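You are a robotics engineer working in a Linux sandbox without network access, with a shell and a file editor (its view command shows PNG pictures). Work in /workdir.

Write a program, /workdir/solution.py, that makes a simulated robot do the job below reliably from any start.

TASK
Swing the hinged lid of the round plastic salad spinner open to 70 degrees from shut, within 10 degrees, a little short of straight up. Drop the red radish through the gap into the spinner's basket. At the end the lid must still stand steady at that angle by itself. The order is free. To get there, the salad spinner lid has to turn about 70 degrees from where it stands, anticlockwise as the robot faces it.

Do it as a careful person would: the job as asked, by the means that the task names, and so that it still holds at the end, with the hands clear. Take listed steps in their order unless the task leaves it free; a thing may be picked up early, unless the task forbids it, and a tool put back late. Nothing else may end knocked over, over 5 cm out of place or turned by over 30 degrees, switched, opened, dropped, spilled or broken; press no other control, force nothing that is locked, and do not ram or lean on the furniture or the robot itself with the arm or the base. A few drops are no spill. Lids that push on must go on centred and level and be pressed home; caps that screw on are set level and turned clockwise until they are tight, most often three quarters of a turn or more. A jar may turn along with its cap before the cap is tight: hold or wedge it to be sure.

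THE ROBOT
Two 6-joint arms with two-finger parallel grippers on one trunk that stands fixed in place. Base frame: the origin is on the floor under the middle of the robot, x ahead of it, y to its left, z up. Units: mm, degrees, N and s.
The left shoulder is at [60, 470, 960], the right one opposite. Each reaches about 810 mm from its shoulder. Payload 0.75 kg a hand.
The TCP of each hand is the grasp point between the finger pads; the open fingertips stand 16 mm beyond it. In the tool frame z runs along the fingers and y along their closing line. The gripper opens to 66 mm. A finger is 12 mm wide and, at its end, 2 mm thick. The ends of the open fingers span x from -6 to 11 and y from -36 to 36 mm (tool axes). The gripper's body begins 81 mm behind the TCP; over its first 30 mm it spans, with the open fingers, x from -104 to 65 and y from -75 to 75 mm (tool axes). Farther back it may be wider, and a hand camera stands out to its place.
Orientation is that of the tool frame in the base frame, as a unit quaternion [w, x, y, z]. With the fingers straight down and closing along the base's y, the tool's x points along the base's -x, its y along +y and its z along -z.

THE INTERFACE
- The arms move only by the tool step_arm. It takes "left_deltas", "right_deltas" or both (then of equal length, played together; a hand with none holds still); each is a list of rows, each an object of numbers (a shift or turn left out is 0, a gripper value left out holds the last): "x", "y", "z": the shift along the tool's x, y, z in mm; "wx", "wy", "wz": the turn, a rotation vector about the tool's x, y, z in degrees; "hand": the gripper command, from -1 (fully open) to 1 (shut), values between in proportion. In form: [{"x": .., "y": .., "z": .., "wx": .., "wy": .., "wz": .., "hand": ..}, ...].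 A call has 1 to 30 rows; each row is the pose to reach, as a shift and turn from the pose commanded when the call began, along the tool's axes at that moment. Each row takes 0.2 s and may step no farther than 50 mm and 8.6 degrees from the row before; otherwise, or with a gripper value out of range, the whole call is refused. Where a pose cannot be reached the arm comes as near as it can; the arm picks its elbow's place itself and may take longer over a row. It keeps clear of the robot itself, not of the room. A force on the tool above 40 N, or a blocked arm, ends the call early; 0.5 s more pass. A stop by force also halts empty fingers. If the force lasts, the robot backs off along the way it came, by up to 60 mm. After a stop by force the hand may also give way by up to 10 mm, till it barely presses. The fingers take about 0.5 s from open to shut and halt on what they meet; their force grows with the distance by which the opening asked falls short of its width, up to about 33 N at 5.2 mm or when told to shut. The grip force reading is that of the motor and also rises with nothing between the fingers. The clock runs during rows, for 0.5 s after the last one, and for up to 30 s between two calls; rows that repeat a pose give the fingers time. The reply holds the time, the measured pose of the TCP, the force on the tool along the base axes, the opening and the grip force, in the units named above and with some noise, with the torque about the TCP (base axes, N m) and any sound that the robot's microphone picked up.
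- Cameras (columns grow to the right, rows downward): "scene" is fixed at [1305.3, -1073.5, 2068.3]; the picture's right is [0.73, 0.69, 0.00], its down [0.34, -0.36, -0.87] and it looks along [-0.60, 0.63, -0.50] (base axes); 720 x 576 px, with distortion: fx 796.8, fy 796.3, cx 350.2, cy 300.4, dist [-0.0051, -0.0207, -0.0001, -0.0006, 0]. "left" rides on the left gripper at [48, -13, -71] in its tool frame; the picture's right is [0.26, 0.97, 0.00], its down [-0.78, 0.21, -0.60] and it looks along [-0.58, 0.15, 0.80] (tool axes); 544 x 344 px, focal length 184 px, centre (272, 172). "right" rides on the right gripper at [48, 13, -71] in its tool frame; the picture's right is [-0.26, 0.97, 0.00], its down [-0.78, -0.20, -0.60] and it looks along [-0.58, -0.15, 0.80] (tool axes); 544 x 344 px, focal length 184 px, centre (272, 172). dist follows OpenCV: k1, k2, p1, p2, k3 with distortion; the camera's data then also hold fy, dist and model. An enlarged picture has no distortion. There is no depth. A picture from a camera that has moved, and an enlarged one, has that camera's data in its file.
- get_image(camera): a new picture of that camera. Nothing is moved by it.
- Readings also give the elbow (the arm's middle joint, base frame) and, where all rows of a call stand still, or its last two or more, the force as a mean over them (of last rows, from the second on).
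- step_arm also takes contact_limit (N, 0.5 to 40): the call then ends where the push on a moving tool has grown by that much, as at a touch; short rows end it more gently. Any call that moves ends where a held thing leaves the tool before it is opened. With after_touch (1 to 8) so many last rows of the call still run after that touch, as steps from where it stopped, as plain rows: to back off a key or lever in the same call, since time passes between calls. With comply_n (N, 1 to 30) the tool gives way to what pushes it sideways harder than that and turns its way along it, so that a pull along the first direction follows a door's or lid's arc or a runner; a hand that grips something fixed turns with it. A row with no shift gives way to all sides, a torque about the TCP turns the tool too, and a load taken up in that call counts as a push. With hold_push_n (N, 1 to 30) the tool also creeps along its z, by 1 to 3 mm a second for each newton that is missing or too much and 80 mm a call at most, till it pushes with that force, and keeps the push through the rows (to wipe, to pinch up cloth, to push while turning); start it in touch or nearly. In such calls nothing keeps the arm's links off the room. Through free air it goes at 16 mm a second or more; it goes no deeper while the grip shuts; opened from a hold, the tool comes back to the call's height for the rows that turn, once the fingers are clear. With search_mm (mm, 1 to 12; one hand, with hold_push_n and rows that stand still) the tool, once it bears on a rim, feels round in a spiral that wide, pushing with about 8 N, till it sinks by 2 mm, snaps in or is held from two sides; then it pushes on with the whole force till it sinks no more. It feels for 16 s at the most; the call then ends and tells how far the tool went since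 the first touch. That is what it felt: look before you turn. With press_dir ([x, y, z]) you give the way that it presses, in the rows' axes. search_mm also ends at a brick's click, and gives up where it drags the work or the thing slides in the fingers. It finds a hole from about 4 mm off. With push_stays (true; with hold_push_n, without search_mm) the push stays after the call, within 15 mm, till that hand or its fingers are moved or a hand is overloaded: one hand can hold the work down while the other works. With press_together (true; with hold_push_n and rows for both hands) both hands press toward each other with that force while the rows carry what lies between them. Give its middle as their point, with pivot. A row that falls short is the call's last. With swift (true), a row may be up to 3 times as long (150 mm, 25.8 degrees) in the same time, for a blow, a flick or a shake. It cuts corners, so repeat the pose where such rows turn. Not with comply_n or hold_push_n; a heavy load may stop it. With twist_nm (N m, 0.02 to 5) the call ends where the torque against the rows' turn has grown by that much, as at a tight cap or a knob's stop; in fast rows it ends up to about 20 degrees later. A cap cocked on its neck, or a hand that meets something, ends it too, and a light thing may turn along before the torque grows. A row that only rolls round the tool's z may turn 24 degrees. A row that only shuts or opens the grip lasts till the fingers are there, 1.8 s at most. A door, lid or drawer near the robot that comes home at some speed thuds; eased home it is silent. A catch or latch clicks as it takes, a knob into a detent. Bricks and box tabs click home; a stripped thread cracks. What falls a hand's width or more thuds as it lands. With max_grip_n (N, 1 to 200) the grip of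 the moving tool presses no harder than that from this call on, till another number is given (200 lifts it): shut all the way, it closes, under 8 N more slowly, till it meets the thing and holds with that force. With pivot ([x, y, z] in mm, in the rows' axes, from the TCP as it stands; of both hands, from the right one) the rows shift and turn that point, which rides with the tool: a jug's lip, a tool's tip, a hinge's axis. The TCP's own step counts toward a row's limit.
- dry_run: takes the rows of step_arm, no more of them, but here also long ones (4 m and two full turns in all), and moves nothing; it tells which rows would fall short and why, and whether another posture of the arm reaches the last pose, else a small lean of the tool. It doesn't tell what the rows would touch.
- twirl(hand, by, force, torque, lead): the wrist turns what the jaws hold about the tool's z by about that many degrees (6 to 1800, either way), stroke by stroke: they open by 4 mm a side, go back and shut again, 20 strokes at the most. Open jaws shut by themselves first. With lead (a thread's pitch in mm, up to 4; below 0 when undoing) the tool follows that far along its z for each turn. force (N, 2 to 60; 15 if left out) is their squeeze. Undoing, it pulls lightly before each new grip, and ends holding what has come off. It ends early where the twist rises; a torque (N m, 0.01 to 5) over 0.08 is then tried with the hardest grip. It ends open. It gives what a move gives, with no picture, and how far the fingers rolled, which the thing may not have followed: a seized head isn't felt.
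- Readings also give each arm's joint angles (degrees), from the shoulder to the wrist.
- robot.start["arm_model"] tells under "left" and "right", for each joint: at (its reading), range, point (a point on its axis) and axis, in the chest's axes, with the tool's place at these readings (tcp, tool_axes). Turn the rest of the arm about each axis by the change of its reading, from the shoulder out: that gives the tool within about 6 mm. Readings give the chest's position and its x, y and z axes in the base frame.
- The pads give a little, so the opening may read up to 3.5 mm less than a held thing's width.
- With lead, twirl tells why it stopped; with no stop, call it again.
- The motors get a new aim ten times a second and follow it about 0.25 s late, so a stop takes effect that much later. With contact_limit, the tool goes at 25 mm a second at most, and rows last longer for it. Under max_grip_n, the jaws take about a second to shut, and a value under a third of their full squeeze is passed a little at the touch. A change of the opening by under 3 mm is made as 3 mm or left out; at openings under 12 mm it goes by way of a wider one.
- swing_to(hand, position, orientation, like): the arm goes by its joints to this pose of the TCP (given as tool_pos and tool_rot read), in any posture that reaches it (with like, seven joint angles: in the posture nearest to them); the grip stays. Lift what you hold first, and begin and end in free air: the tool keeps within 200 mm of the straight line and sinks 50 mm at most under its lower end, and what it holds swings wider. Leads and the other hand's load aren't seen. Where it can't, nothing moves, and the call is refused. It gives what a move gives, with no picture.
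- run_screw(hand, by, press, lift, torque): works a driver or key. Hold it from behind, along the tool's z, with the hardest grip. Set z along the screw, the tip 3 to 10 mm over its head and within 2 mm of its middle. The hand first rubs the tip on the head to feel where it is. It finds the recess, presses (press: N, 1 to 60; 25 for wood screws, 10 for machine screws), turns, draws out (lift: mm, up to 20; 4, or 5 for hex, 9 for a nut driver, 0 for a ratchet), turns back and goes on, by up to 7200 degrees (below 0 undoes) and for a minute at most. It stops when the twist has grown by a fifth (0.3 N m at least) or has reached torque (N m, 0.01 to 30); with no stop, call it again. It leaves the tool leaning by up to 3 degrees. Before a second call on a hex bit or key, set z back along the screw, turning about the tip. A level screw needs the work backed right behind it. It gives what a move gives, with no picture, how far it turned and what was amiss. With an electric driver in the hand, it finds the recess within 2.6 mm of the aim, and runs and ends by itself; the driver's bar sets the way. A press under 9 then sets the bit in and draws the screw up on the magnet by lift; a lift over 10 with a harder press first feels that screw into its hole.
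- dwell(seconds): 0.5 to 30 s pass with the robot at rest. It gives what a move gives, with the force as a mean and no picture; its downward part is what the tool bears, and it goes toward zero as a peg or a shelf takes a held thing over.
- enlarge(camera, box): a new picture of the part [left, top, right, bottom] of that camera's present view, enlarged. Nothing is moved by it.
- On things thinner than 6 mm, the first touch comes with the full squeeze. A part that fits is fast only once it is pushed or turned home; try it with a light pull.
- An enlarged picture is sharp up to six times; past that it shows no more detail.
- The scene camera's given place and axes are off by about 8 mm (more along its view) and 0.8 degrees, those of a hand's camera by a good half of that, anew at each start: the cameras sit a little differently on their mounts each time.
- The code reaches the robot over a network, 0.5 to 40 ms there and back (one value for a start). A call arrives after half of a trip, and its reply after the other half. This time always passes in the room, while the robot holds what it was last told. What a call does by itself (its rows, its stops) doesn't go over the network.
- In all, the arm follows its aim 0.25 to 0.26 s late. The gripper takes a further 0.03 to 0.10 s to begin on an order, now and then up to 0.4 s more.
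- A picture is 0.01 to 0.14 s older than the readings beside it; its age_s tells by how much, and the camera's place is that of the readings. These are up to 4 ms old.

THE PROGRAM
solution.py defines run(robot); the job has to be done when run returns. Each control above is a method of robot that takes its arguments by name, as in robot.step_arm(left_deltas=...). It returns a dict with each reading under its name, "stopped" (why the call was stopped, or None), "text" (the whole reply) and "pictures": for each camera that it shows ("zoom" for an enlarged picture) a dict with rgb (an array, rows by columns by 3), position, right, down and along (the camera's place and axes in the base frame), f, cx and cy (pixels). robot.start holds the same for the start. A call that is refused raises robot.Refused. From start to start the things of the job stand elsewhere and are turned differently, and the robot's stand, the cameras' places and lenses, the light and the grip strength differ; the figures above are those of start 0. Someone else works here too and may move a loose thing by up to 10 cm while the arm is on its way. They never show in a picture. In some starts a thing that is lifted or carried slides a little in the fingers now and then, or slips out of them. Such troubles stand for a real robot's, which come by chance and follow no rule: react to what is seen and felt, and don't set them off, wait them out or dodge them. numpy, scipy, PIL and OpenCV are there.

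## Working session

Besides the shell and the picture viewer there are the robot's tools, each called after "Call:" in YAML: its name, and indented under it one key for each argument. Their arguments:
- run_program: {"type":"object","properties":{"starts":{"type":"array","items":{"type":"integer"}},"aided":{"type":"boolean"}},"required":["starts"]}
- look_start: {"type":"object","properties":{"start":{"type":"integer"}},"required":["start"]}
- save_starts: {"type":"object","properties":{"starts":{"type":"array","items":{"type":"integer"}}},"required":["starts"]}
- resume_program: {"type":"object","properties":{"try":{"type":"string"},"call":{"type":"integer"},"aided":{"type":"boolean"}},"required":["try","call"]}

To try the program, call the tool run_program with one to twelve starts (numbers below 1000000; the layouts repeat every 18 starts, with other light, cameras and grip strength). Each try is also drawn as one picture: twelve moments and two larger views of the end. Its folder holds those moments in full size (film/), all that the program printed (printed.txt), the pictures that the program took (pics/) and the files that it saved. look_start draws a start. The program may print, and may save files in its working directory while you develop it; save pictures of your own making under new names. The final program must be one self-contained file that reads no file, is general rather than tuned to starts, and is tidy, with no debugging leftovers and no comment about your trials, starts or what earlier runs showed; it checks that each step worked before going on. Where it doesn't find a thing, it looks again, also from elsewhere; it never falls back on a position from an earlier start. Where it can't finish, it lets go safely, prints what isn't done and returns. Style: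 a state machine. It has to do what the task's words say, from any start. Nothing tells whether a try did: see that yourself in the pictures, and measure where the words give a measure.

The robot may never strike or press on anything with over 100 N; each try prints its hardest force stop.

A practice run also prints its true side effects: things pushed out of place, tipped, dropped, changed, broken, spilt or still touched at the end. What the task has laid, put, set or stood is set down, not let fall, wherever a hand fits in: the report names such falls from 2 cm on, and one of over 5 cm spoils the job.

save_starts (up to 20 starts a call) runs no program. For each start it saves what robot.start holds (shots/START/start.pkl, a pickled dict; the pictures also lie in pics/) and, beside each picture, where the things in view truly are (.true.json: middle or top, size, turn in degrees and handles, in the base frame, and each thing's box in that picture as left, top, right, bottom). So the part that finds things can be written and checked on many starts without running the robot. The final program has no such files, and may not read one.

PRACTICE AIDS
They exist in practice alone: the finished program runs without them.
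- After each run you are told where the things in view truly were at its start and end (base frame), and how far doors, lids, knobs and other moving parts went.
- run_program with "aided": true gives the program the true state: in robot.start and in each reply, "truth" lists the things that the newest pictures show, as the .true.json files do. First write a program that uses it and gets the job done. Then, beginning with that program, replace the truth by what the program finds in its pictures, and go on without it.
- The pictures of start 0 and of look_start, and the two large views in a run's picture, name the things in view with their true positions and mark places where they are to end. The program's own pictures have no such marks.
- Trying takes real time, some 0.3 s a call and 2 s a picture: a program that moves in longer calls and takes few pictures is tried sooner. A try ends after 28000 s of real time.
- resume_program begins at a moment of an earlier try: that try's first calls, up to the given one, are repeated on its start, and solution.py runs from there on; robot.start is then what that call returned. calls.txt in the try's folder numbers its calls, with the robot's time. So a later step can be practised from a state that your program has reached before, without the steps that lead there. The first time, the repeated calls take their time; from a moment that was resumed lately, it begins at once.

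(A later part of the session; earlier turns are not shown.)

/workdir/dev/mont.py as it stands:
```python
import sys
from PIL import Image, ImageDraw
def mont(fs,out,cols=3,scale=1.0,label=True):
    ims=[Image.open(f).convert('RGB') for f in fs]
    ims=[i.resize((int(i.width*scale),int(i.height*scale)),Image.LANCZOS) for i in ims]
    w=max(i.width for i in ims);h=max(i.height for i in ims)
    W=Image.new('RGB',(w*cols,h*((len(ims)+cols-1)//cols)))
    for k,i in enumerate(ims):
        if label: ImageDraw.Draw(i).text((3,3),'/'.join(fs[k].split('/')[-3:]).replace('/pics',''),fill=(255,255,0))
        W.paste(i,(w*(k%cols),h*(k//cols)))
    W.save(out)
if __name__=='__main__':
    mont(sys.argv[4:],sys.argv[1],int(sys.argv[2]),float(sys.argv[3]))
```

Call:
run_program:
  starts: [38,39,42,43,44,45,48,49,50,51,52,53]

```text
start 38: the program ran to its end; ended at 156 s after 80 calls; force stops 0; side effects: none; picture: runs/014_start38/film.png
truly, at the start (base frame, mm): salad spinner lid middle [530.0, 150.0, 1039.0], turned to -0.0 degrees (shut 0.0, open 100.0); radish middle [517.0, -34.0, 924.0], turned 75.0 degrees; spinner basket top [530.0, 150.0, 924.0], turned 0.0 degrees; walnut middle [587.0, 400.0, 925.0], turned -90.0 degrees; salad spinner crank middle [579.0, 150.0, 1082.0], turned to 0.0 degrees (shut 0.0, open 360.0); salad spinner middle [530.0, 161.0, 970.0], turned 0.0 degrees; spinner basket middle [530.0, 150.0, 953.0], turned to 0.0 degrees (shut 0.0, open 360.0)
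truly, at the end (base frame, mm): salad spinner lid middle [530.0, 243.0, 1158.0], turned to 72.4 degrees (shut 0.0, open 100.0); radish middle [590.0, 175.0, 937.0], turned 169.0 degrees; salad spinner crank middle [558.0, 296.0, 1131.0], turned to -57.5 degrees (shut 0.0, open 360.0); walnut middle [587.0, 400.0, 925.0], turned -90.0 degrees; salad spinner middle [528.0, 163.0, 970.0], turned -1.0 degrees; spinner basket middle [528.0, 152.0, 953.0], turned to 0.2 degrees (shut 0.0, open 360.0)
truly, parts that move: salad spinner lid turns from 0 (shut) to 100 (open) degrees: -0 at the start, -0 to 72.5 on the way, 72.4 at the end; salad spinner crank turns from 0 (shut) to 360 (open) degrees: 0 at the start, -57.5 to 0 on the way, -57.5 at the end; spinner basket turns from 0 (shut) to 360 (open) degrees: 0 at the start, 0 to 0 on the way, 0 at the end; peninsula outer top drawer slides from 0 (shut) to 420 (open) mm: 0 at the start, 0 to 0 on the way, 0 at the end; spinner basket turns from 0 (shut) to 360 (open) degrees: 0.1 at the start, 0.1 to 0.1 on the way, 0.1 at the end; dining lamp switch turns from 0 (shut) to 12 (open) degrees: 12 at the start, 12 to 12 on the way, 12 at the end; spinner basket turns from 0 (shut) to 360 (open) degrees: 0.2 at the start, 0.2 to 0.2 on the way, 0.2 at the end; spinner basket turns from 0 (shut) to 360 (open) degrees: 0.2 at the start, 0.2 to 0.2 on the way, 0.2 at the end
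Done: the lid stands at 72 degrees and the radish lies in the basket.

start 39: the program ran to its end; ended at 166 s after 90 calls; force stops 0; side effects: none; picture: runs/014_start39/film.png
truly, at the start (base frame, mm): salad spinner lid middle [530.0, 200.0, 1039.0], turned to -0.0 degrees (shut 0.0, open 100.0); radish middle [431.0, -87.0, 924.0], turned 66.0 degrees; walnut middle [485.0, 450.0, 925.0], turned -90.0 degrees; salad spinner crank middle [579.0, 200.0, 1082.0], turned to 0.0 degrees (shut 0.0, open 360.0); salad spinner middle [530.0, 211.0, 970.0], turned 0.0 degrees; spinner basket middle [530.0, 200.0, 953.0], turned to 0.0 degrees (shut 0.0, open 360.0)
truly, at the end (base frame, mm): salad spinner lid middle [530.0, 295.0, 1159.0], turned to 74.0 degrees (shut 0.0, open 100.0); radish middle [554.0, 211.0, 937.0], turned -170.0 degrees; salad spinner crank middle [557.0, 347.0, 1131.0], turned to -57.7 degrees (shut 0.0, open 360.0); walnut middle [485.0, 450.0, 925.0], turned -90.0 degrees; salad spinner middle [529.0, 212.0, 970.0], turned -1.0 degrees; spinner basket middle [529.0, 201.0, 953.0], turned to 0.0 degrees (shut 0.0, open 360.0)
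truly, parts that move: salad spinner lid turns from 0 (shut) to 100 (open) degrees: -0 at the start, -0 to 74 on the way, 74 at the end; salad spinner crank turns from 0 (shut) to 360 (open) degrees: 0 at the start, -57.7 to 0 on the way, -57.7 at the end; spinner basket turns from 0 (shut) to 360 (open) degrees: 0 at the start, 0 to 0 on the way, 0 at the end; peninsula outer top drawer slides from 0 (shut) to 420 (open) mm: 0 at the start, 0 to 0 on the way, 0 at the end; dining lamp switch turns from 0 (shut) to 12 (open) degrees: 12 at the start, 12 to 12 on the way, 12 at the end; spinner basket turns from 0 (shut) to 360 (open) degrees: 0 at the start, 0 to 0 on the way, 0 at the end
Done: the lid stands at 75 degrees and the radish lies in the basket.

start 42: the program ran to its end; ended at 153 s after 76 calls; force stops 0; side effects: none; picture: runs/014_start42/film.png
truly, at the start (base frame, mm): salad spinner lid middle [530.0, 150.0, 1039.0], turned to -0.0 degrees (shut 0.0, open 100.0); radish middle [309.0, -171.0, 924.0], turned -101.0 degrees; walnut middle [314.0, 400.0, 925.0], turned -90.0 degrees; salad spinner crank middle [579.0, 150.0, 1082.0], turned to 0.0 degrees (shut 0.0, open 360.0); salad spinner middle [530.0, 161.0, 970.0], turned 0.0 degrees; spinner basket middle [530.0, 150.0, 953.0], turned to 0.0 degrees (shut 0.0, open 360.0)
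truly, at the end (base frame, mm): salad spinner lid middle [530.0, 247.0, 1160.0], turned to 75.0 degrees (shut 0.0, open 100.0); radish middle [585.0, 154.0, 937.0], turned -4.0 degrees; spinner basket top [530.0, 150.0, 924.0], turned 0.0 degrees; walnut middle [314.0, 400.0, 925.0], turned -90.0 degrees; salad spinner middle [530.0, 162.0, 970.0], turned 0.0 degrees; spinner basket middle [530.0, 150.0, 953.0], turned to -0.1 degrees (shut 0.0, open 360.0)
truly, parts that move: salad spinner lid turns from 0 (shut) to 100 (open) degrees: -0 at the start, -0 to 75.1 on the way, 75 at the end; salad spinner crank turns from 0 (shut) to 360 (open) degrees: 0 at the start, -57.8 to 0 on the way, -57.8 at the end; spinner basket turns from 0 (shut) to 360 (open) degrees: 0 at the start, 0 to 0 on the way, -0 at the end; peninsula outer top drawer slides from 0 (shut) to 420 (open) mm: 0 at the start, 0 to 0 on the way, 0 at the end; spinner basket turns from 0 (shut) to 360 (open) degrees: 0 at the start, -0.1 to 0 on the way, -0.1 at the end; dining lamp switch turns from 0 (shut) to 12 (open) degrees: 12 at the start, 12 to 12 on the way, 12 at the end; peninsula inner top drawer slides from 0 (shut) to 420 (open) mm: 0 at the start, 0 to 0 on the way, 0 at the end; peninsula outer second drawer slides from 0 (shut) to 420 (open) mm: 0 at the start, 0 to 0 on the way, 0 at the end
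Done: the lid stands at 74 degrees and the radish lies in the basket.

start 43: the program ran to its end; ended at 150 s after 73 calls; force stops 0; side effects: none; picture: runs/014_start43/film.png
truly, at the start (base frame, mm): salad spinner lid middle [530.0, 200.0, 1039.0], turned to -0.0 degrees (shut 0.0, open 100.0); radish middle [409.0, -158.0, 924.0], turned -147.0 degrees; walnut middle [332.0, 450.0, 925.0], turned -90.0 degrees; salad spinner crank middle [579.0, 200.0, 1082.0], turned to 0.0 degrees (shut 0.0, open 360.0); salad spinner middle [530.0, 211.0, 970.0], turned 0.0 degrees; spinner basket middle [530.0, 200.0, 953.0], turned to 0.0 degrees (shut 0.0, open 360.0)
truly, at the end (base frame, mm): salad spinner lid middle [530.0, 295.0, 1159.0], turned to 74.2 degrees (shut 0.0, open 100.0); radish middle [557.0, 200.0, 937.0], turned -49.0 degrees; spinner basket top [530.0, 200.0, 924.0], turned 1.0 degrees; salad spinner crank middle [556.0, 348.0, 1131.0], turned to -57.7 degrees (shut 0.0, open 360.0); salad spinner middle [530.0, 212.0, 970.0], turned 0.0 degrees; spinner basket middle [530.0, 200.0, 953.0], turned to -0.6 degrees (shut 0.0, open 360.0)
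truly, parts that move: salad spinner lid turns from 0 (shut) to 100 (open) degrees: -0 at the start, -0 to 74.2 on the way, 74.2 at the end; salad spinner crank turns from 0 (shut) to 360 (open) degrees: 0 at the start, -57.7 to 0 on the way, -57.7 at the end; spinner basket turns from 0 (shut) to 360 (open) degrees: 0 at the start, 0 to 0 on the way, -0 at the end; peninsula outer top drawer slides from 0 (shut) to 420 (open) mm: 0 at the start, 0 to 0 on the way, 0 at the end; dining lamp switch turns from 0 (shut) to 12 (open) degrees: 12 at the start, 12 to 12 on the way, 12 at the end; spinner basket turns from 0 (shut) to 360 (open) degrees: 0 at the start, -0.6 to 0 on the way, -0.6 at the end; peninsula outer second drawer slides from 0 (shut) to 420 (open) mm: 0 at the start, 0 to 0 on the way, 0 at the end
Done: the lid stands at 74 degrees and the radish lies in the basket.

start 44: the program ran to its end; ended at 112 s after 52 calls; force stops 0; side effects: none; picture: runs/014_start44/film.png
truly, at the start (base frame, mm): salad spinner lid middle [530.0, 200.0, 1039.0], turned to -0.0 degrees (shut 0.0, open 100.0); radish middle [414.0, 47.0, 924.0], turned -14.0 degrees; walnut middle [488.0, 450.0, 925.0], turned -90.0 degrees; salad spinner crank middle [579.0, 200.0, 1082.0], turned to 0.0 degrees (shut 0.0, open 360.0); salad spinner middle [530.0, 211.0, 970.0], turned 0.0 degrees; spinner basket middle [530.0, 200.0, 953.0], turned to 0.0 degrees (shut 0.0, open 360.0)
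truly, at the end (base frame, mm): salad spinner lid middle [530.0, 294.0, 1159.0], turned to 73.7 degrees (shut 0.0, open 100.0); radish middle [575.0, 216.0, 937.0], turned 175.0 degrees; spinner basket top [530.0, 200.0, 924.0], turned 0.0 degrees; walnut middle [488.0, 450.0, 925.0], turned -90.0 degrees; salad spinner middle [530.0, 212.0, 970.0], turned 0.0 degrees; spinner basket middle [530.0, 200.0, 953.0], turned to -0.0 degrees (shut 0.0, open 360.0)
truly, parts that move: salad spinner lid turns from 0 (shut) to 100 (open) degrees: -0 at the start, -0 to 73.8 on the way, 73.7 at the end; salad spinner crank turns from 0 (shut) to 360 (open) degrees: 0 at the start, -57.5 to 0 on the way, -57.5 at the end; spinner basket turns from 0 (shut) to 360 (open) degrees: 0 at the start, 0 to 0 on the way, 0 at the end; spinner basket turns from 0 (shut) to 360 (open) degrees: 0 at the start, 0 to 0 on the way, -0 at the end; dining lamp switch turns from 0 (shut) to 12 (open) degrees: 12 at the start, 12 to 12 on the way, 12 at the end
Done: the lid stands at 73 degrees and the radish lies in the basket.

start 45: the program ran to its end; ended at 113 s after 52 calls; force stops 0; side effects: none; picture: runs/014_start45/film.png
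truly, at the start (base frame, mm): salad spinner lid middle [530.0, 150.0, 1039.0], turned to -0.0 degrees (shut 0.0, open 100.0); radish middle [363.0, -33.0, 924.0], turned -162.0 degrees; walnut middle [400.0, 451.0, 925.0], turned -90.0 degrees; salad spinner crank middle [579.0, 150.0, 1082.0], turned to 0.0 degrees (shut 0.0, open 360.0); salad spinner middle [530.0, 161.0, 970.0], turned 0.0 degrees; spinner basket middle [530.0, 150.0, 953.0], turned to 0.0 degrees (shut 0.0, open 360.0)
truly, at the end (base frame, mm): salad spinner lid middle [530.0, 246.0, 1160.0], turned to 74.5 degrees (shut 0.0, open 100.0); radish middle [569.0, 147.0, 937.0], turned -95.0 degrees; spinner basket top [530.0, 150.0, 924.0], turned 0.0 degrees; walnut middle [400.0, 451.0, 925.0], turned -90.0 degrees; salad spinner crank middle [556.0, 298.0, 1130.0], turned to -57.8 degrees (shut 0.0, open 360.0); salad spinner middle [530.0, 162.0, 970.0], turned 0.0 degrees; spinner basket middle [530.0, 150.0, 953.0], turned to -0.0 degrees (shut 0.0, open 360.0)
truly, parts that move: salad spinner lid turns from 0 (shut) to 100 (open) degrees: -0 at the start, -0 to 74.5 on the way, 74.5 at the end; salad spinner crank turns from 0 (shut) to 360 (open) degrees: 0 at the start, -57.8 to 0 on the way, -57.8 at the end; spinner basket turns from 0 (shut) to 360 (open) degrees: 0 at the start, 0 to 0.1 on the way, 0.1 at the end; peninsula outer top drawer slides from 0 (shut) to 420 (open) mm: 0 at the start, 0 to 0 on the way, 0 at the end; dining lamp switch turns from 0 (shut) to 12 (open) degrees: 12 at the start, 12 to 12 on the way, 12 at the end; peninsula inner top drawer slides from 0 (shut) to 420 (open) mm: 0 at the start, 0 to 0 on the way, 0 at the end; spinner basket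 turns from 0 (shut) to 360 (open) degrees: 0.1 at the start, -0 to 0.1 on the way, -0 at the end; peninsula outer second drawer slides from 0 (shut) to 420 (open) mm: 0 at the start, 0 to 0 on the way, 0 at the end
Done: the lid stands at 74 degrees and the radish lies in the basket.

start 48: the program ran to its end; ended at 212 s after 86 calls; force stops 0; side effects: none; picture: runs/014_start48/film.png
truly, at the start (base frame, mm): salad spinner lid middle [530.0, 200.0, 1039.0], turned to -0.0 degrees (shut 0.0, open 100.0); radish middle [456.0, -22.0, 924.0], turned -68.0 degrees; walnut middle [339.0, 450.0, 925.0], turned -90.0 degrees; salad spinner crank middle [579.0, 200.0, 1082.0], turned to 0.0 degrees (shut 0.0, open 360.0); salad spinner middle [530.0, 211.0, 970.0], turned 0.0 degrees; spinner basket middle [530.0, 200.0, 953.0], turned to 0.0 degrees (shut 0.0, open 360.0)
truly, at the end (base frame, mm): salad spinner lid middle [530.0, 292.0, 1158.0], turned to 72.2 degrees (shut 0.0, open 100.0); radish middle [544.0, 196.0, 937.0], turned -156.0 degrees; spinner basket top [529.0, 201.0, 924.0], turned -1.0 degrees; salad spinner crank middle [557.0, 345.0, 1131.0], turned to -57.3 degrees (shut 0.0, open 360.0); salad spinner middle [529.0, 212.0, 970.0], turned -1.0 degrees; spinner basket middle [529.0, 201.0, 953.0], turned to 0.0 degrees (shut 0.0, open 360.0)
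truly, parts that move: salad spinner lid turns from 0 (shut) to 100 (open) degrees: -0 at the start, -0 to 72.3 on the way, 72.2 at the end; salad spinner crank turns from 0 (shut) to 360 (open) degrees: 0 at the start, -57.3 to 0 on the way, -57.3 at the end; spinner basket turns from 0 (shut) to 360 (open) degrees: 0 at the start, 0 to 0.1 on the way, 0.1 at the end; dining lamp switch turns from 0 (shut) to 12 (open) degrees: 12 at the start, 12 to 12 on the way, 12 at the end; spinner basket turns from 0 (shut) to 360 (open) degrees: 0 at the start, 0 to 0 on the way, 0 at the end; spinner basket turns from 0 (shut) to 360 (open) degrees: 0.1 at the start, 0 to 0.1 on the way, 0 at the end
drop_radish: the spinner has moved
drop_radish: the lid is not seen from here
drop_radish: the lid is not seen from here
drop_radish: the lid is not seen from here
drop_radish: the lid is not seen from here
drop_radish: the lid is not seen from here
drop_radish: the lid is not seen from here
Done: the lid stands at 76 degrees and the radish lies in the basket.

start 49: the program ran to its end; ended at 114 s after 52 calls; force stops 0; side effects: none; picture: runs/014_start49/film.png
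truly, at the start (base frame, mm): salad spinner lid middle [530.0, 150.0, 1039.0], turned to -0.0 degrees (shut 0.0, open 100.0); radish middle [370.0, 41.0, 924.0], turned 144.0 degrees; walnut middle [266.0, 400.0, 925.0], turned -90.0 degrees; salad spinner crank middle [579.0, 150.0, 1082.0], turned to 0.0 degrees (shut 0.0, open 360.0); salad spinner middle [530.0, 161.0, 970.0], turned 0.0 degrees; spinner basket middle [530.0, 150.0, 953.0], turned to 0.0 degrees (shut 0.0, open 360.0)
truly, at the end (base frame, mm): salad spinner lid middle [530.0, 245.0, 1159.0], turned to 72.6 degrees (shut 0.0, open 100.0); radish middle [546.0, 154.0, 937.0], turned 177.0 degrees; spinner basket top [527.0, 154.0, 924.0], turned -3.0 degrees; walnut middle [266.0, 400.0, 925.0], turned -90.0 degrees; salad spinner middle [527.0, 165.0, 970.0], turned -2.0 degrees; spinner basket middle [527.0, 154.0, 953.0], turned to 0.3 degrees (shut 0.0, open 360.0)
truly, parts that move: salad spinner lid turns from 0 (shut) to 100 (open) degrees: -0 at the start, -0 to 72.7 on the way, 72.6 at the end; salad spinner crank turns from 0 (shut) to 360 (open) degrees: 0 at the start, -57.3 to 0 on the way, -57.3 at the end; spinner basket turns from 0 (shut) to 360 (open) degrees: 0 at the start, 0 to 0.3 on the way, 0.3 at the end; spinner basket turns from 0 (shut) to 360 (open) degrees: 0 at the start, 0 to 0 on the way, 0 at the end; dining lamp switch turns from 0 (shut) to 12 (open) degrees: 12 at the start, 12 to 12 on the way, 12 at the end; spinner basket turns from 0 (shut) to 360 (open) degrees: 0.3 at the start, 0.3 to 0.3 on the way, 0.3 at the end; peninsula outer top drawer slides from 0 (shut) to 420 (open) mm: 0 at the start, 0 to 0 on the way, 0 at the end; peninsula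 outer second drawer slides from 0 (shut) to 420 (open) mm: 0 at the start, 0 to 0 on the way, 0 at the end
Done: the lid stands at 76 degrees and the radish lies in the basket.

start 50: the program ran to its end; ended at 121 s after 59 calls; force stops 0; side effects: none; picture: runs/014_start50/film.png
truly, at the start (base frame, mm): salad spinner lid middle [530.0, 150.0, 1039.0], turned to -0.0 degrees (shut 0.0, open 100.0); radish middle [394.0, -85.0, 924.0], turned -2.0 degrees; walnut middle [400.0, 367.0, 925.0], turned -90.0 degrees; salad spinner crank middle [579.0, 150.0, 1082.0], turned to 0.0 degrees (shut 0.0, open 360.0); salad spinner middle [530.0, 161.0, 970.0], turned 0.0 degrees; spinner basket middle [530.0, 150.0, 953.0], turned to 0.0 degrees (shut 0.0, open 360.0)
truly, at the end (base frame, mm): salad spinner lid middle [530.0, 245.0, 1159.0], turned to 74.0 degrees (shut 0.0, open 100.0); radish middle [561.0, 180.0, 937.0], turned 66.0 degrees; spinner basket top [529.0, 150.0, 924.0], turned -1.0 degrees; walnut middle [400.0, 367.0, 925.0], turned -90.0 degrees; salad spinner middle [529.0, 162.0, 970.0], turned 0.0 degrees; spinner basket middle [529.0, 150.0, 953.0], turned to 0.2 degrees (shut 0.0, open 360.0)
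truly, parts that move: salad spinner lid turns from 0 (shut) to 100 (open) degrees: -0 at the start, -0 to 74 on the way, 74 at the end; salad spinner crank turns from 0 (shut) to 360 (open) degrees: 0 at the start, -57.6 to 0 on the way, -57.6 at the end; spinner basket turns from 0 (shut) to 360 (open) degrees: 0 at the start, 0 to 0 on the way, -0 at the end; peninsula outer top drawer slides from 0 (shut) to 420 (open) mm: 0 at the start, 0 to 0 on the way, 0 at the end; spinner basket turns from 0 (shut) to 360 (open) degrees: 0 at the start, 0 to 0 on the way, 0 at the end; peninsula inner top drawer slides from 0 (shut) to 420 (open) mm: 0 at the start, 0 to 0 on the way, 0 at the end; dining lamp switch turns from 0 (shut) to 12 (open) degrees: 12 at the start, 12 to 12 on the way, 12 at the end; spinner basket turns from 0 (shut) to 360 (open) degrees: -0 at the start, -0 to 0.2 on the way, 0.2 at the end
Done: the lid stands at 74 degrees and the radish lies in the basket.

start 51: the program ran to its end; ended at 112 s after 49 calls; force stops 0; side effects: none; picture: runs/014_start51/film.png
truly, at the start (base frame, mm): salad spinner lid middle [580.0, 200.0, 1039.0], turned to -0.0 degrees (shut 0.0, open 100.0); radish middle [359.0, 116.0, 924.0], turned -83.0 degrees; walnut middle [368.0, 450.0, 925.0], turned -90.0 degrees; salad spinner crank middle [629.0, 200.0, 1082.0], turned to 0.0 degrees (shut 0.0, open 360.0); salad spinner middle [580.0, 211.0, 970.0], turned 0.0 degrees; spinner basket middle [580.0, 200.0, 953.0], turned to 0.0 degrees (shut 0.0, open 360.0)
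truly, at the end (base frame, mm): salad spinner lid middle [580.0, 294.0, 1159.0], turned to 73.8 degrees (shut 0.0, open 100.0); radish middle [637.0, 191.0, 937.0], turned -144.0 degrees; spinner basket top [580.0, 200.0, 924.0], turned 0.0 degrees; salad spinner crank middle [607.0, 347.0, 1131.0], turned to -57.7 degrees (shut 0.0, open 360.0); salad spinner middle [580.0, 212.0, 970.0], turned 0.0 degrees; spinner basket middle [580.0, 200.0, 953.0], turned to -0.3 degrees (shut 0.0, open 360.0)
truly, parts that move: salad spinner lid turns from 0 (shut) to 100 (open) degrees: -0 at the start, -0 to 73.8 on the way, 73.8 at the end; salad spinner crank turns from 0 (shut) to 360 (open) degrees: 0 at the start, -57.7 to 0 on the way, -57.7 at the end; spinner basket turns from 0 (shut) to 360 (open) degrees: 0 at the start, 0 to 0 on the way, 0 at the end; peninsula outer top drawer slides from 0 (shut) to 420 (open) mm: 0 at the start, 0 to 0 on the way, 0 at the end; dining lamp switch turns from 0 (shut) to 12 (open) degrees: 12 at the start, 12 to 12 on the way, 12 at the end; spinner basket turns from 0 (shut) to 360 (open) degrees: 0 at the start, -0.3 to 0 on the way, -0.3 at the end; peninsula outer second drawer slides from 0 (shut) to 420 (open) mm: 0 at the start, 0 to 0 on the way, 0 at the end
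Done: the lid stands at 73 degrees and the radish lies in the basket.

start 52: the program ran to its end; ended at 309 s after 134 calls; force stops 0; side effects: none; picture: runs/014_start52/film.png
truly, at the start (base frame, mm): salad spinner lid middle [530.0, 100.0, 1039.0], turned to -0.0 degrees (shut 0.0, open 100.0); radish middle [461.0, -188.0, 924.0], turned -20.0 degrees; walnut middle [332.0, 350.0, 925.0], turned -90.0 degrees
truly, at the end (base frame, mm): salad spinner lid middle [530.0, 193.0, 1159.0], turned to 73.4 degrees (shut 0.0, open 100.0); radish middle [442.0, 23.0, 923.0], turned 86.0 degrees; spinner basket top [530.0, 100.0, 924.0], turned 0.0 degrees; salad spinner crank middle [556.0, 246.0, 1131.0], turned to -57.5 degrees (shut 0.0, open 360.0)
truly, parts that move: salad spinner lid turns from 0 (shut) to 100 (open) degrees: -0 at the start, -0 to 73.4 on the way, 73.4 at the end; salad spinner crank turns from 0 (shut) to 360 (open) degrees: 0 at the start, -57.5 to 0 on the way, -57.5 at the end; spinner basket turns from 0 (shut) to 360 (open) degrees: 0 at the start, 0 to 0 on the way, 0 at the end; peninsula outer top drawer slides from 0 (shut) to 420 (open) mm: 0 at the start, 0 to 0 on the way, 0 at the end; spinner basket turns from 0 (shut) to 360 (open) degrees: 0 at the start, 0 to 0 on the way, 0 at the end; dining lamp switch turns from 0 (shut) to 12 (open) degrees: 12 at the start, 12 to 12 on the way, 12 at the end
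carry_to_gap: stopped in row 16 (left hand): the held thing left the tool; the commanded pose is now the measured one
approach_radish: neither hand can take the radish where it lies
approach_radish: neither hand can take the radish where it lies
approach_radish: neither hand can take the radish where it lies
approach_radish: neither hand can take the radish where it lies
approach_radish: neither hand can take the radish where it lies
approach_radish: neither hand can take the radish where it lies
approach_radish: neither hand can take the radish where it lies
Not done: the radish was not seen in the basket.

start 53: the program ran to its end; ended at 113 s after 52 calls; force stops 0; side effects: none; picture: runs/014_start53/film.png
truly, at the start (base frame, mm): salad spinner lid middle [530.0, 150.0, 1039.0], turned to -0.0 degrees (shut 0.0, open 100.0); radish middle [340.0, 62.0, 924.0], turned -155.0 degrees; walnut middle [400.0, 478.0, 925.0], turned -90.0 degrees; salad spinner crank middle [579.0, 150.0, 1082.0], turned to 0.0 degrees (shut 0.0, open 360.0); salad spinner middle [530.0, 161.0, 970.0], turned 0.0 degrees; spinner basket middle [530.0, 150.0, 953.0], turned to 0.0 degrees (shut 0.0, open 360.0)
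truly, at the end (base frame, mm): salad spinner lid middle [530.0, 246.0, 1160.0], turned to 74.3 degrees (shut 0.0, open 100.0); radish middle [576.0, 161.0, 937.0], turned -82.0 degrees; walnut middle [400.0, 478.0, 925.0], turned -90.0 degrees; salad spinner middle [530.0, 162.0, 970.0], turned 0.0 degrees; spinner basket middle [529.0, 150.0, 953.0], turned to -0.2 degrees (shut 0.0, open 360.0)
truly, parts that move: salad spinner lid turns from 0 (shut) to 100 (open) degrees: -0 at the start, -0 to 74.3 on the way, 74.3 at the end; salad spinner crank turns from 0 (shut) to 360 (open) degrees: 0 at the start, -57.7 to 0 on the way, -57.7 at the end; spinner basket turns from 0 (shut) to 360 (open) degrees: 0 at the start, -0.2 to 0 on the way, -0.2 at the end; peninsula outer top drawer slides from 0 (shut) to 420 (open) mm: 0 at the start, 0 to 0 on the way, 0 at the end; spinner basket turns from 0 (shut) to 360 (open) degrees: 0 at the start, 0 to 0 on the way, 0 at the end; peninsula inner top drawer slides from 0 (shut) to 420 (open) mm: 0 at the start, 0 to 0 on the way, 0 at the end; dining lamp switch turns from 0 (shut) to 12 (open) degrees: 12 at the start, 12 to 12 on the way, 12 at the end; spinner basket turns from 0 (shut) to 360 (open) degrees: 0 at the start, -0.2 to 0 on the way, -0.2 at the end
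Done: the lid stands at 74 degrees and the radish lies in the basket.
```

```bash
cd /workdir/runs && for s in 38 39 42 43 44 45 48 49 50 51 53; do echo -n "$s: "; grep "    drop" 014_start$s/trace.txt | tail -1; done; grep -v "^\[" 014_start48/trace.txt | cut -c1-110 | head -42; echo; grep "lid" 014_start49/trace.txt | grep -v "^\[" | tail -7; ls 014_start48/pics | grep png | tr '\n' ' '
```

```text
38:     drop [38.3 10.1 42.2] 139
39:     drop [16.1  5.  38.5] 130
42:     drop [34.3  1.8 42.1] 137
43:     drop [12.9  5.8 38.9] 130
44:     drop [15.   5.9 39.9] 130
45:     drop [32.2  9.4 43.6] 135
48:     drop [ 4.8  0.4 39. ] 126
49:     drop [25.   1.1 40.7] 133
50:     drop [31.4 14.8 47.2] 132
51:     drop [29.   3.9 39.9] 135
53:     drop [36.2 13.1 41.1] 139
    mount [-7.3 -0.6  2.2]
    mount [-7.3  0.6 -5.8]
    lid [531.7 196.3 917.1] yaw -0.4 ang -0.6 turn [-1.3  4.8 -0.3] m 0.96
    lid [521.3 180.5 922. ] yaw -0.9 ang 0.6 turn [ 0.1 -0.6  2.6] m 0.91
    lid [520.5 180.3 922.2] yaw -0.9 ang 0.6 turn [-0.1 -0.2  0.1] m 0.98
    lid [520.7 180.2 922. ] yaw -0.9 ang 0.5 turn [-0.2 -0.1  0.1] m 0.98
    lid [519.7 183.7 920.4] yaw -0.9 ang 20.0 turn [-0.5  0.1 -0.8] m 0.90
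    lid [519.9 185.2 918.8] yaw -0.9 ang 40.3 turn [-0.5 -0.1 -0.3] m 0.94
    lid [521.4 186.4 916.3] yaw -1.0 ang 60.7 turn [-0.9 -0.4 -0.8] m 0.85
    lid [521.9 186.9 914. ] yaw -1.0 ang 73.3 turn [-0.6 -0.6 -0.5] m 0.90
    lid [521.9 186.9 914. ] yaw -1.0 ang 73.4 turn [0.3 0.6 0.6] m 0.89
    lid [527.4 183.9 920. ] yaw -1.0 ang 73.9 turn [1.5 2.6 0.7] m 0.80
    rad [473.9 -15.1 929.4]  [1175]
    rad [446.4 -30.1 938.3] (array([ -5.9, -29.2, 151.7]), array([-7.1, -0.3,  2.6]), 226) [223]
    rad [446.8 -28.7 932.2] (array([ 4.6, -0.5, 81. ]), array([-7.3,  0.1,  2.4]), 155) [156]
    rad [447.6 -30.  929.1] (array([ 3. , -0. , 41.7]), array([-7.3,  0.1,  2.4]), 118) [119]
    rad [447.  -29.1 928.7] (array([4.6, 0.6, 7.3]), array([-7.5,  0.1,  2.6]), 85) [86]
    held [ 2.5 -1.5 11.6]
    drop [10.1  4.1 39.1] 129
    lid [488.4 176.8 920.9] yaw -4.7 ang 74.0 turn [-0.8  0.1  0.2] m 0.65
drop_radish: the spinner has moved
    lid [527.  171.4 918.5] yaw -4.5 ang 73.4 turn [ 1.7  0.4 -3.6] m 0.71
    drop [ 8.   1.6 38.7] 127
    lid [527.  171.4 918.5] yaw -4.5 ang 73.4 turn [0. 0. 0.] m 0.00
drop_radish: the lid is not seen from here
    lid [526.5 172.8 917.5] yaw -4.5 ang 74.3 turn [-1.7 -0.1  0.1] m 0.80
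    drop [ 8.7  1.2 38.5] 128
    lid [526.5 172.8 917.5] yaw -4.5 ang 74.3 turn [0. 0. 0.] m 0.00
drop_radish: the lid is not seen from here
    lid [525.5 172.6 916.6] yaw -4.5 ang 74.2 turn [-0.1  0.3  0.2] m 0.75
    drop [ 7.1  1.1 39.5] 126
    lid [405.5 112.6 916.6] yaw -4.5 ang 74.2 turn [0. 0. 0.] m 0.06
drop_radish: the lid is not seen from here
    lid [526.1 166.5 918.5] yaw -4.4 ang 75.5 turn [-0.8 -0.6 -0.3] m 0.63
    drop [ 7.2 -0.9 38.8] 127
    lid [546.1 126.5 918.5] yaw -4.4 ang 75.5 turn [0. 0. 0.] m 0.11
drop_radish: the lid is not seen from here
    lid [525.4 169.1 910.2] yaw -4.5 ang 75.9 turn [-0.9  1.   0.6] m 0.75
    drop [ 2.6  0.  38.5] 126
    lid [485.4 249.1 910.2] yaw -4.5 ang 75.9 turn [0. 0. 0.] m 0.05
drop_radish: the lid is not seen from here
    lid [529.6 164.1 916.6] yaw -4.4 ang 76.6 turn [ 0.2 -1.4 -0.7] m 0.74

    lid [524.7 146.8 911.8] yaw -0.1 ang 73.5 turn [0.3 0.3 0.2] m 0.85
    lid [525.6 146.9 911.5] yaw -0.1 ang 73.4 turn [-0.9 -1.1  0. ] m 0.89
    lid [528.6 149.  909.3] yaw -0.1 ang 75.9 turn [-1.2  0.9 -0.9] m 0.84
    lid [529.6 149.9 910.1] yaw -0.1 ang 76.2 turn [-0.1 -0.2  0.4] m 0.96
    lid [528.9 149.  911.4] yaw -0.1 ang 75.6 turn [ 0.5  0.  -0.4] m 0.81
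    lid [530.  148.6 910.9] yaw -0.1 ang 75.7 turn [-0.1 -0.   0.1] m 0.84
Done: the lid stands at 76 degrees and the radish lies in the basket.
000_left.png 000_right.png 000_scene.png 001_scene.png 003_left.png 007_left.png 010_left.png 013_left.png 016_left.png 018_left.png 021_left.png 023_left.png 027_left.png 033_left.png 034_scene.png 036_left.png 039_left.png 043_left.png 046_left.png 048_left.png 052_left.png 056_left.png 059_left.png 062_left.png 065_left.png 068_left.png 071_left.png 074_left.png 077_left.png 080_left.png 083_left.png 086_left.png 089_left.png 092_left.png 095_left.png 100_left.png 102_left.png 104_left.png 
```

```bash
cd /workdir && python dev/mont.py v/a.png 3 1 runs/014_start48/pics/{033,052,056,059,100,102}_left.png runs/014_start49/pics/$(ls runs/014_start49/pics | grep left.png | tail -1) runs/014_start49/pics/$(ls runs/014_start49/pics | grep left.png | tail -4 | head -1) runs/014_start49/pics/$(ls runs/014_start49/pics | grep left.png | tail -3 | head -1)
```

```text
(no output)
```

View /workdir/v/a.png

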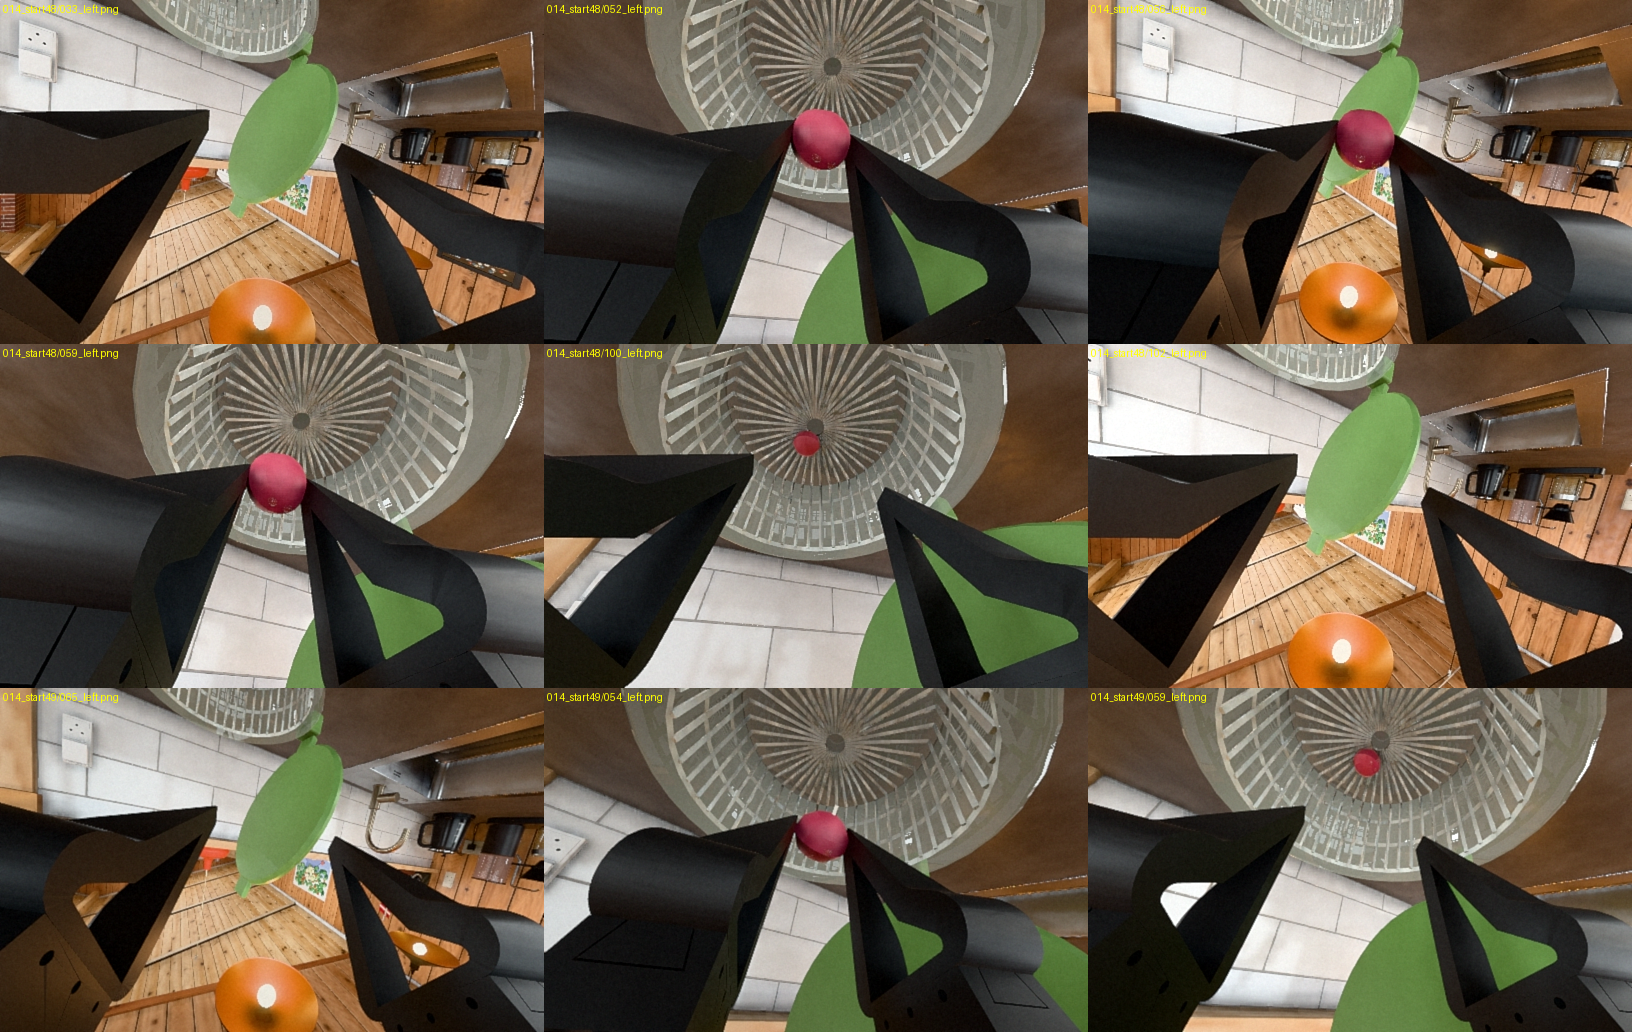

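```bash
cd /workdir/runs && grep -n "" 014_start52/trace.txt | sed -n '/find_radish\|approach_radish/,$p' | cut -c1-130 | sed -n '1,45p'; ls 014_start52/pics | grep png | tr '\n' ' '; grep -h "open 2" 014_start*/trace.txt | grep -o "open 2[0-9.]*" | tr '\n' ' '; grep -h held 014_start*/trace.txt | grep -v carry | tr '\n' ' '
```

```text
24:[63s F0] -> approach_radish l open 66.0
25:    rad [ 460.6 -185.5  929.5] (array([-14.5,  11.3, 163.6]), array([ -0.6,   0.4, -11.1]), 252) [255]
26:[73s F17] -> reach_radish r open 66.0
27:    rad [ 460.1 -186.   928.7] (array([ 4.7,  1.3, 76.4]), array([ -0.3,   0.1, -11.1]), 163) [166]
28:    rad [ 459.2 -186.   928. ] (array([ 4.4, -1.2, 39.8]), array([ -0.3,   0.4, -11.1]), 128) [130]
29:    rad [ 459.1 -186.2  926.8] (array([2.8, 0.7, 8.9]), array([ -0.3,  -0.1, -11.3]), 101) [102]
30:[81s F19] -> take_radish r open 66.0
31:    held [2.5 0.3 6.2]
32:[86s F9] -> decide r open 25.7
33:    held [ 2.5 -0.2  5.6]
34:    rad [327.2  11.  925.9] (array([-12.4,  -9. ,  79. ]), array([ -0.8,   0.4, -11.1]), 172) [175]
35:[97s F22] -> approach_radish r open 66.0
36:    rad [323.3   8.4 934.8] (array([-22.8,  -7.1, 155.9]), array([ 0.4,  6.6, -8.2]), 245) [242]
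37:[109s F21] -> reach_radish l open 66.0
38:    rad [326.6   7.6 932.7] (array([ 1.8,  2.4, 79.2]), array([-0.3,  6.6, -8.2]), 165) [164]
39:    rad [326.2   8.1 931.3] (array([ 3.7,  1.7, 41. ]), array([ 0.1,  6.6, -8.2]), 128) [128]
40:    rad [326.3   8.2 927.9] (array([ 2.4, -0.5, 10.3]), array([-0.3,  6.6, -8.2]), 101) [101]
41:[118s F24] -> take_radish l open 66.0
42:    held [ 2.5  1.3 14.8]
43:[123s F11] -> decide l open 28.4
44:    drop [ -2.2  -5.7 107.6] 65
45:carry_to_gap: stopped in row 16 (left hand): the held thing left the tool; the commanded pose is now the measured one
46:[134s F33] -> inspect_lid l open 66.0
47:    lid [529.2  84.  918.5] yaw -4.7 ang 72.2 turn [ 0.2 -0.1 -0.1] m 0.89
48:[136s F30] -> decide l open 66.0
49:    rad None  []
50:    rad [423.5  21.2 922. ] (array([ -47.3, -157.1,  426.7]), array([-0.3,  6.6, -8.2]), 536) [622]
51:[141s F20] -> approach_radish l open 66.0
52:    rad [437.8  10.6 927.5] (array([-33.9,  -0.6, 175.8]), array([-0.1,  6.4, -8.4]), 268) [278]
53:approach_radish: neither hand can take the radish where it lies
54:[147s F19] -> inspect_lid l open 66.0
55:    lid [528.8  84.5 917.6] yaw -4.7 ang 72.1 turn [ 0.1  0.1 -0.1] m 0.88
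56:[153s F25] -> decide l open 66.0
57:    rad None  []
58:    rad [422.4  21.9 921.2] (array([ -47.8, -159.6,  425.5]), array([-0.1,  6.4, -8.5]), 536) [620]
59:[158s F18] -> approach_radish l open 66.0
60:    rad [438.8  23.6 928. ] (array([-33.8, -14.8, 157.9]), array([ -1.1,   0.4, -10.8]), 253) [259]
61:approach_radish: neither hand can take the radish where it lies
62:[167s F19] -> inspect_lid r open 66.0
63:    lid [529.6  83.6 916.2] yaw -4.7 ang 72.3 turn [-0.2  0.3  0.2] m 0.86
64:[180s F14] -> decide l open 66.0
65:    rad None  []
66:    rad [422.4  20.8 921. ] (array([ -45.7, -156.8,  427.1]), array([ 0.1,  6.6, -8.2]), 536) [604]
67:[185s F19] -> approach_radish l open 66.0
68:    rad [438.3  23.2 928.4] (array([-33. , -12. , 158.8]), array([ -0.8,   0.4, -11.3]), 254) [257]
000_left.png 000_right.png 000_scene.png 001_scene.png 003_left.png 007_left.png 010_left.png 013_left.png 017_left.png 020_left.png 022_left.png 025_left.png 027_left.png 031_left.png 037_left.png 038_scene.png 042_right.png 044_right.png 046_right.png 051_right.png 054_right.png 057_right.png 065_right.png 069_left.png 072_left.png 074_left.png 079_left.png 081_left.png 088_left.png 089_scene.png 091_left.png 094_left.png 096_left.png 097_scene.png 099_left.png 103_right.png 107_left.png 108_scene.png 110_left.png 114_right.png 118_left.png 119_scene.png 121_left.png 123_left.png 126_left.png 127_scene.png 129_left.png 133_right.png 136_left.png 137_scene.png 139_left.png 143_right.png 146_left.png 147_scene.png 149_left.png 152_right.png 156_left.png 157_scene.png 159_left.png open 26.7 open 27.8 open 27.8 open 27.5 open 27.9 open 26.9 open 27.0 open 26.2 open 26.2 open 28.1 open 25.1 open 25.1 open 28.2 open 27.9 open 25.1 open 25.1 open 27.7 open 27.7 open 27.7 open 27.7 open 27.7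 open 27.7 open 27.7 open 27.7 open 27.7 open 27.7 open 27.7 open 27.7 open 27.7 open 27.7 open 27.7 open 27.7 open 27.7 open 27.7 open 27.7 open 27.7 open 27.7 open 27.7 open 27.7 open 27.8 open 27.8 open 25.4 open 25.4 open 26.7 open 26.7 open 25.7 open 28.4 open 24.8 open 24.8     held [ 2.5 -0.9  8.5]     held [ 2.5 -0.3  7.8]     held [ 2.5 -1.2  4.5]     held [ 2.5  0.2 10.4]     held [ 2.5 -0.4 10.2]     held [2.5 0.4 2.6]     held [ 2.5 -0.3  8.9]     held [ 2.5 -0.   9.9]     held [2.5 0.4 8.9]     held [2.5 1.4 2.4]     held [2.5 0.9 2.2]     held [2.5 0.7 8.3]     held [ 2.5 -0.5  8.8]     held [ 2.5 -3.5  4.6]     held [ 2.5 -1.5 11.6]     held [ 2.5 -0.9  8.6]     held [ 2.5 -0.7  9.1]     held [ 2.5 -1.4  7.6]     held [2.5 0.3 6.2]     held [ 2.5 -0.2  5.6]     held [ 2.5  1.3 14.8]     held [ 2.5 -0.6  2.6] 
```

```bash
cd /workdir && python - <<'E'
from PIL import Image
fs=[f'runs/014_start52/pics/{n}.png' for n in ('079_left','081_left','051_right','054_right')]
im=Image.new('RGB',(1600,900))
for i,f in enumerate(fs): im.paste(Image.open(f).crop((172,70,372,270)).resize((400,400),Image.BICUBIC),(400*i,0))
im.paste(Image.open('runs/014_start52/pics/094_left.png').resize((790,500)),(0,400))
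im.paste(Image.open('runs/014_start52/pics/103_right.png').resize((790,500)),(800,400))
im.save('v/a.png')
E
sed -n '66,72p' runs/014_start52/calls.txt
```

```text
66 122.6 s step_arm
67 131.3 s step_arm
68 132.4 s step_arm
69 134.2 s step_arm
70 136.5 s step_arm
71 136.5 s get_image
72 137.4 s get_image
```

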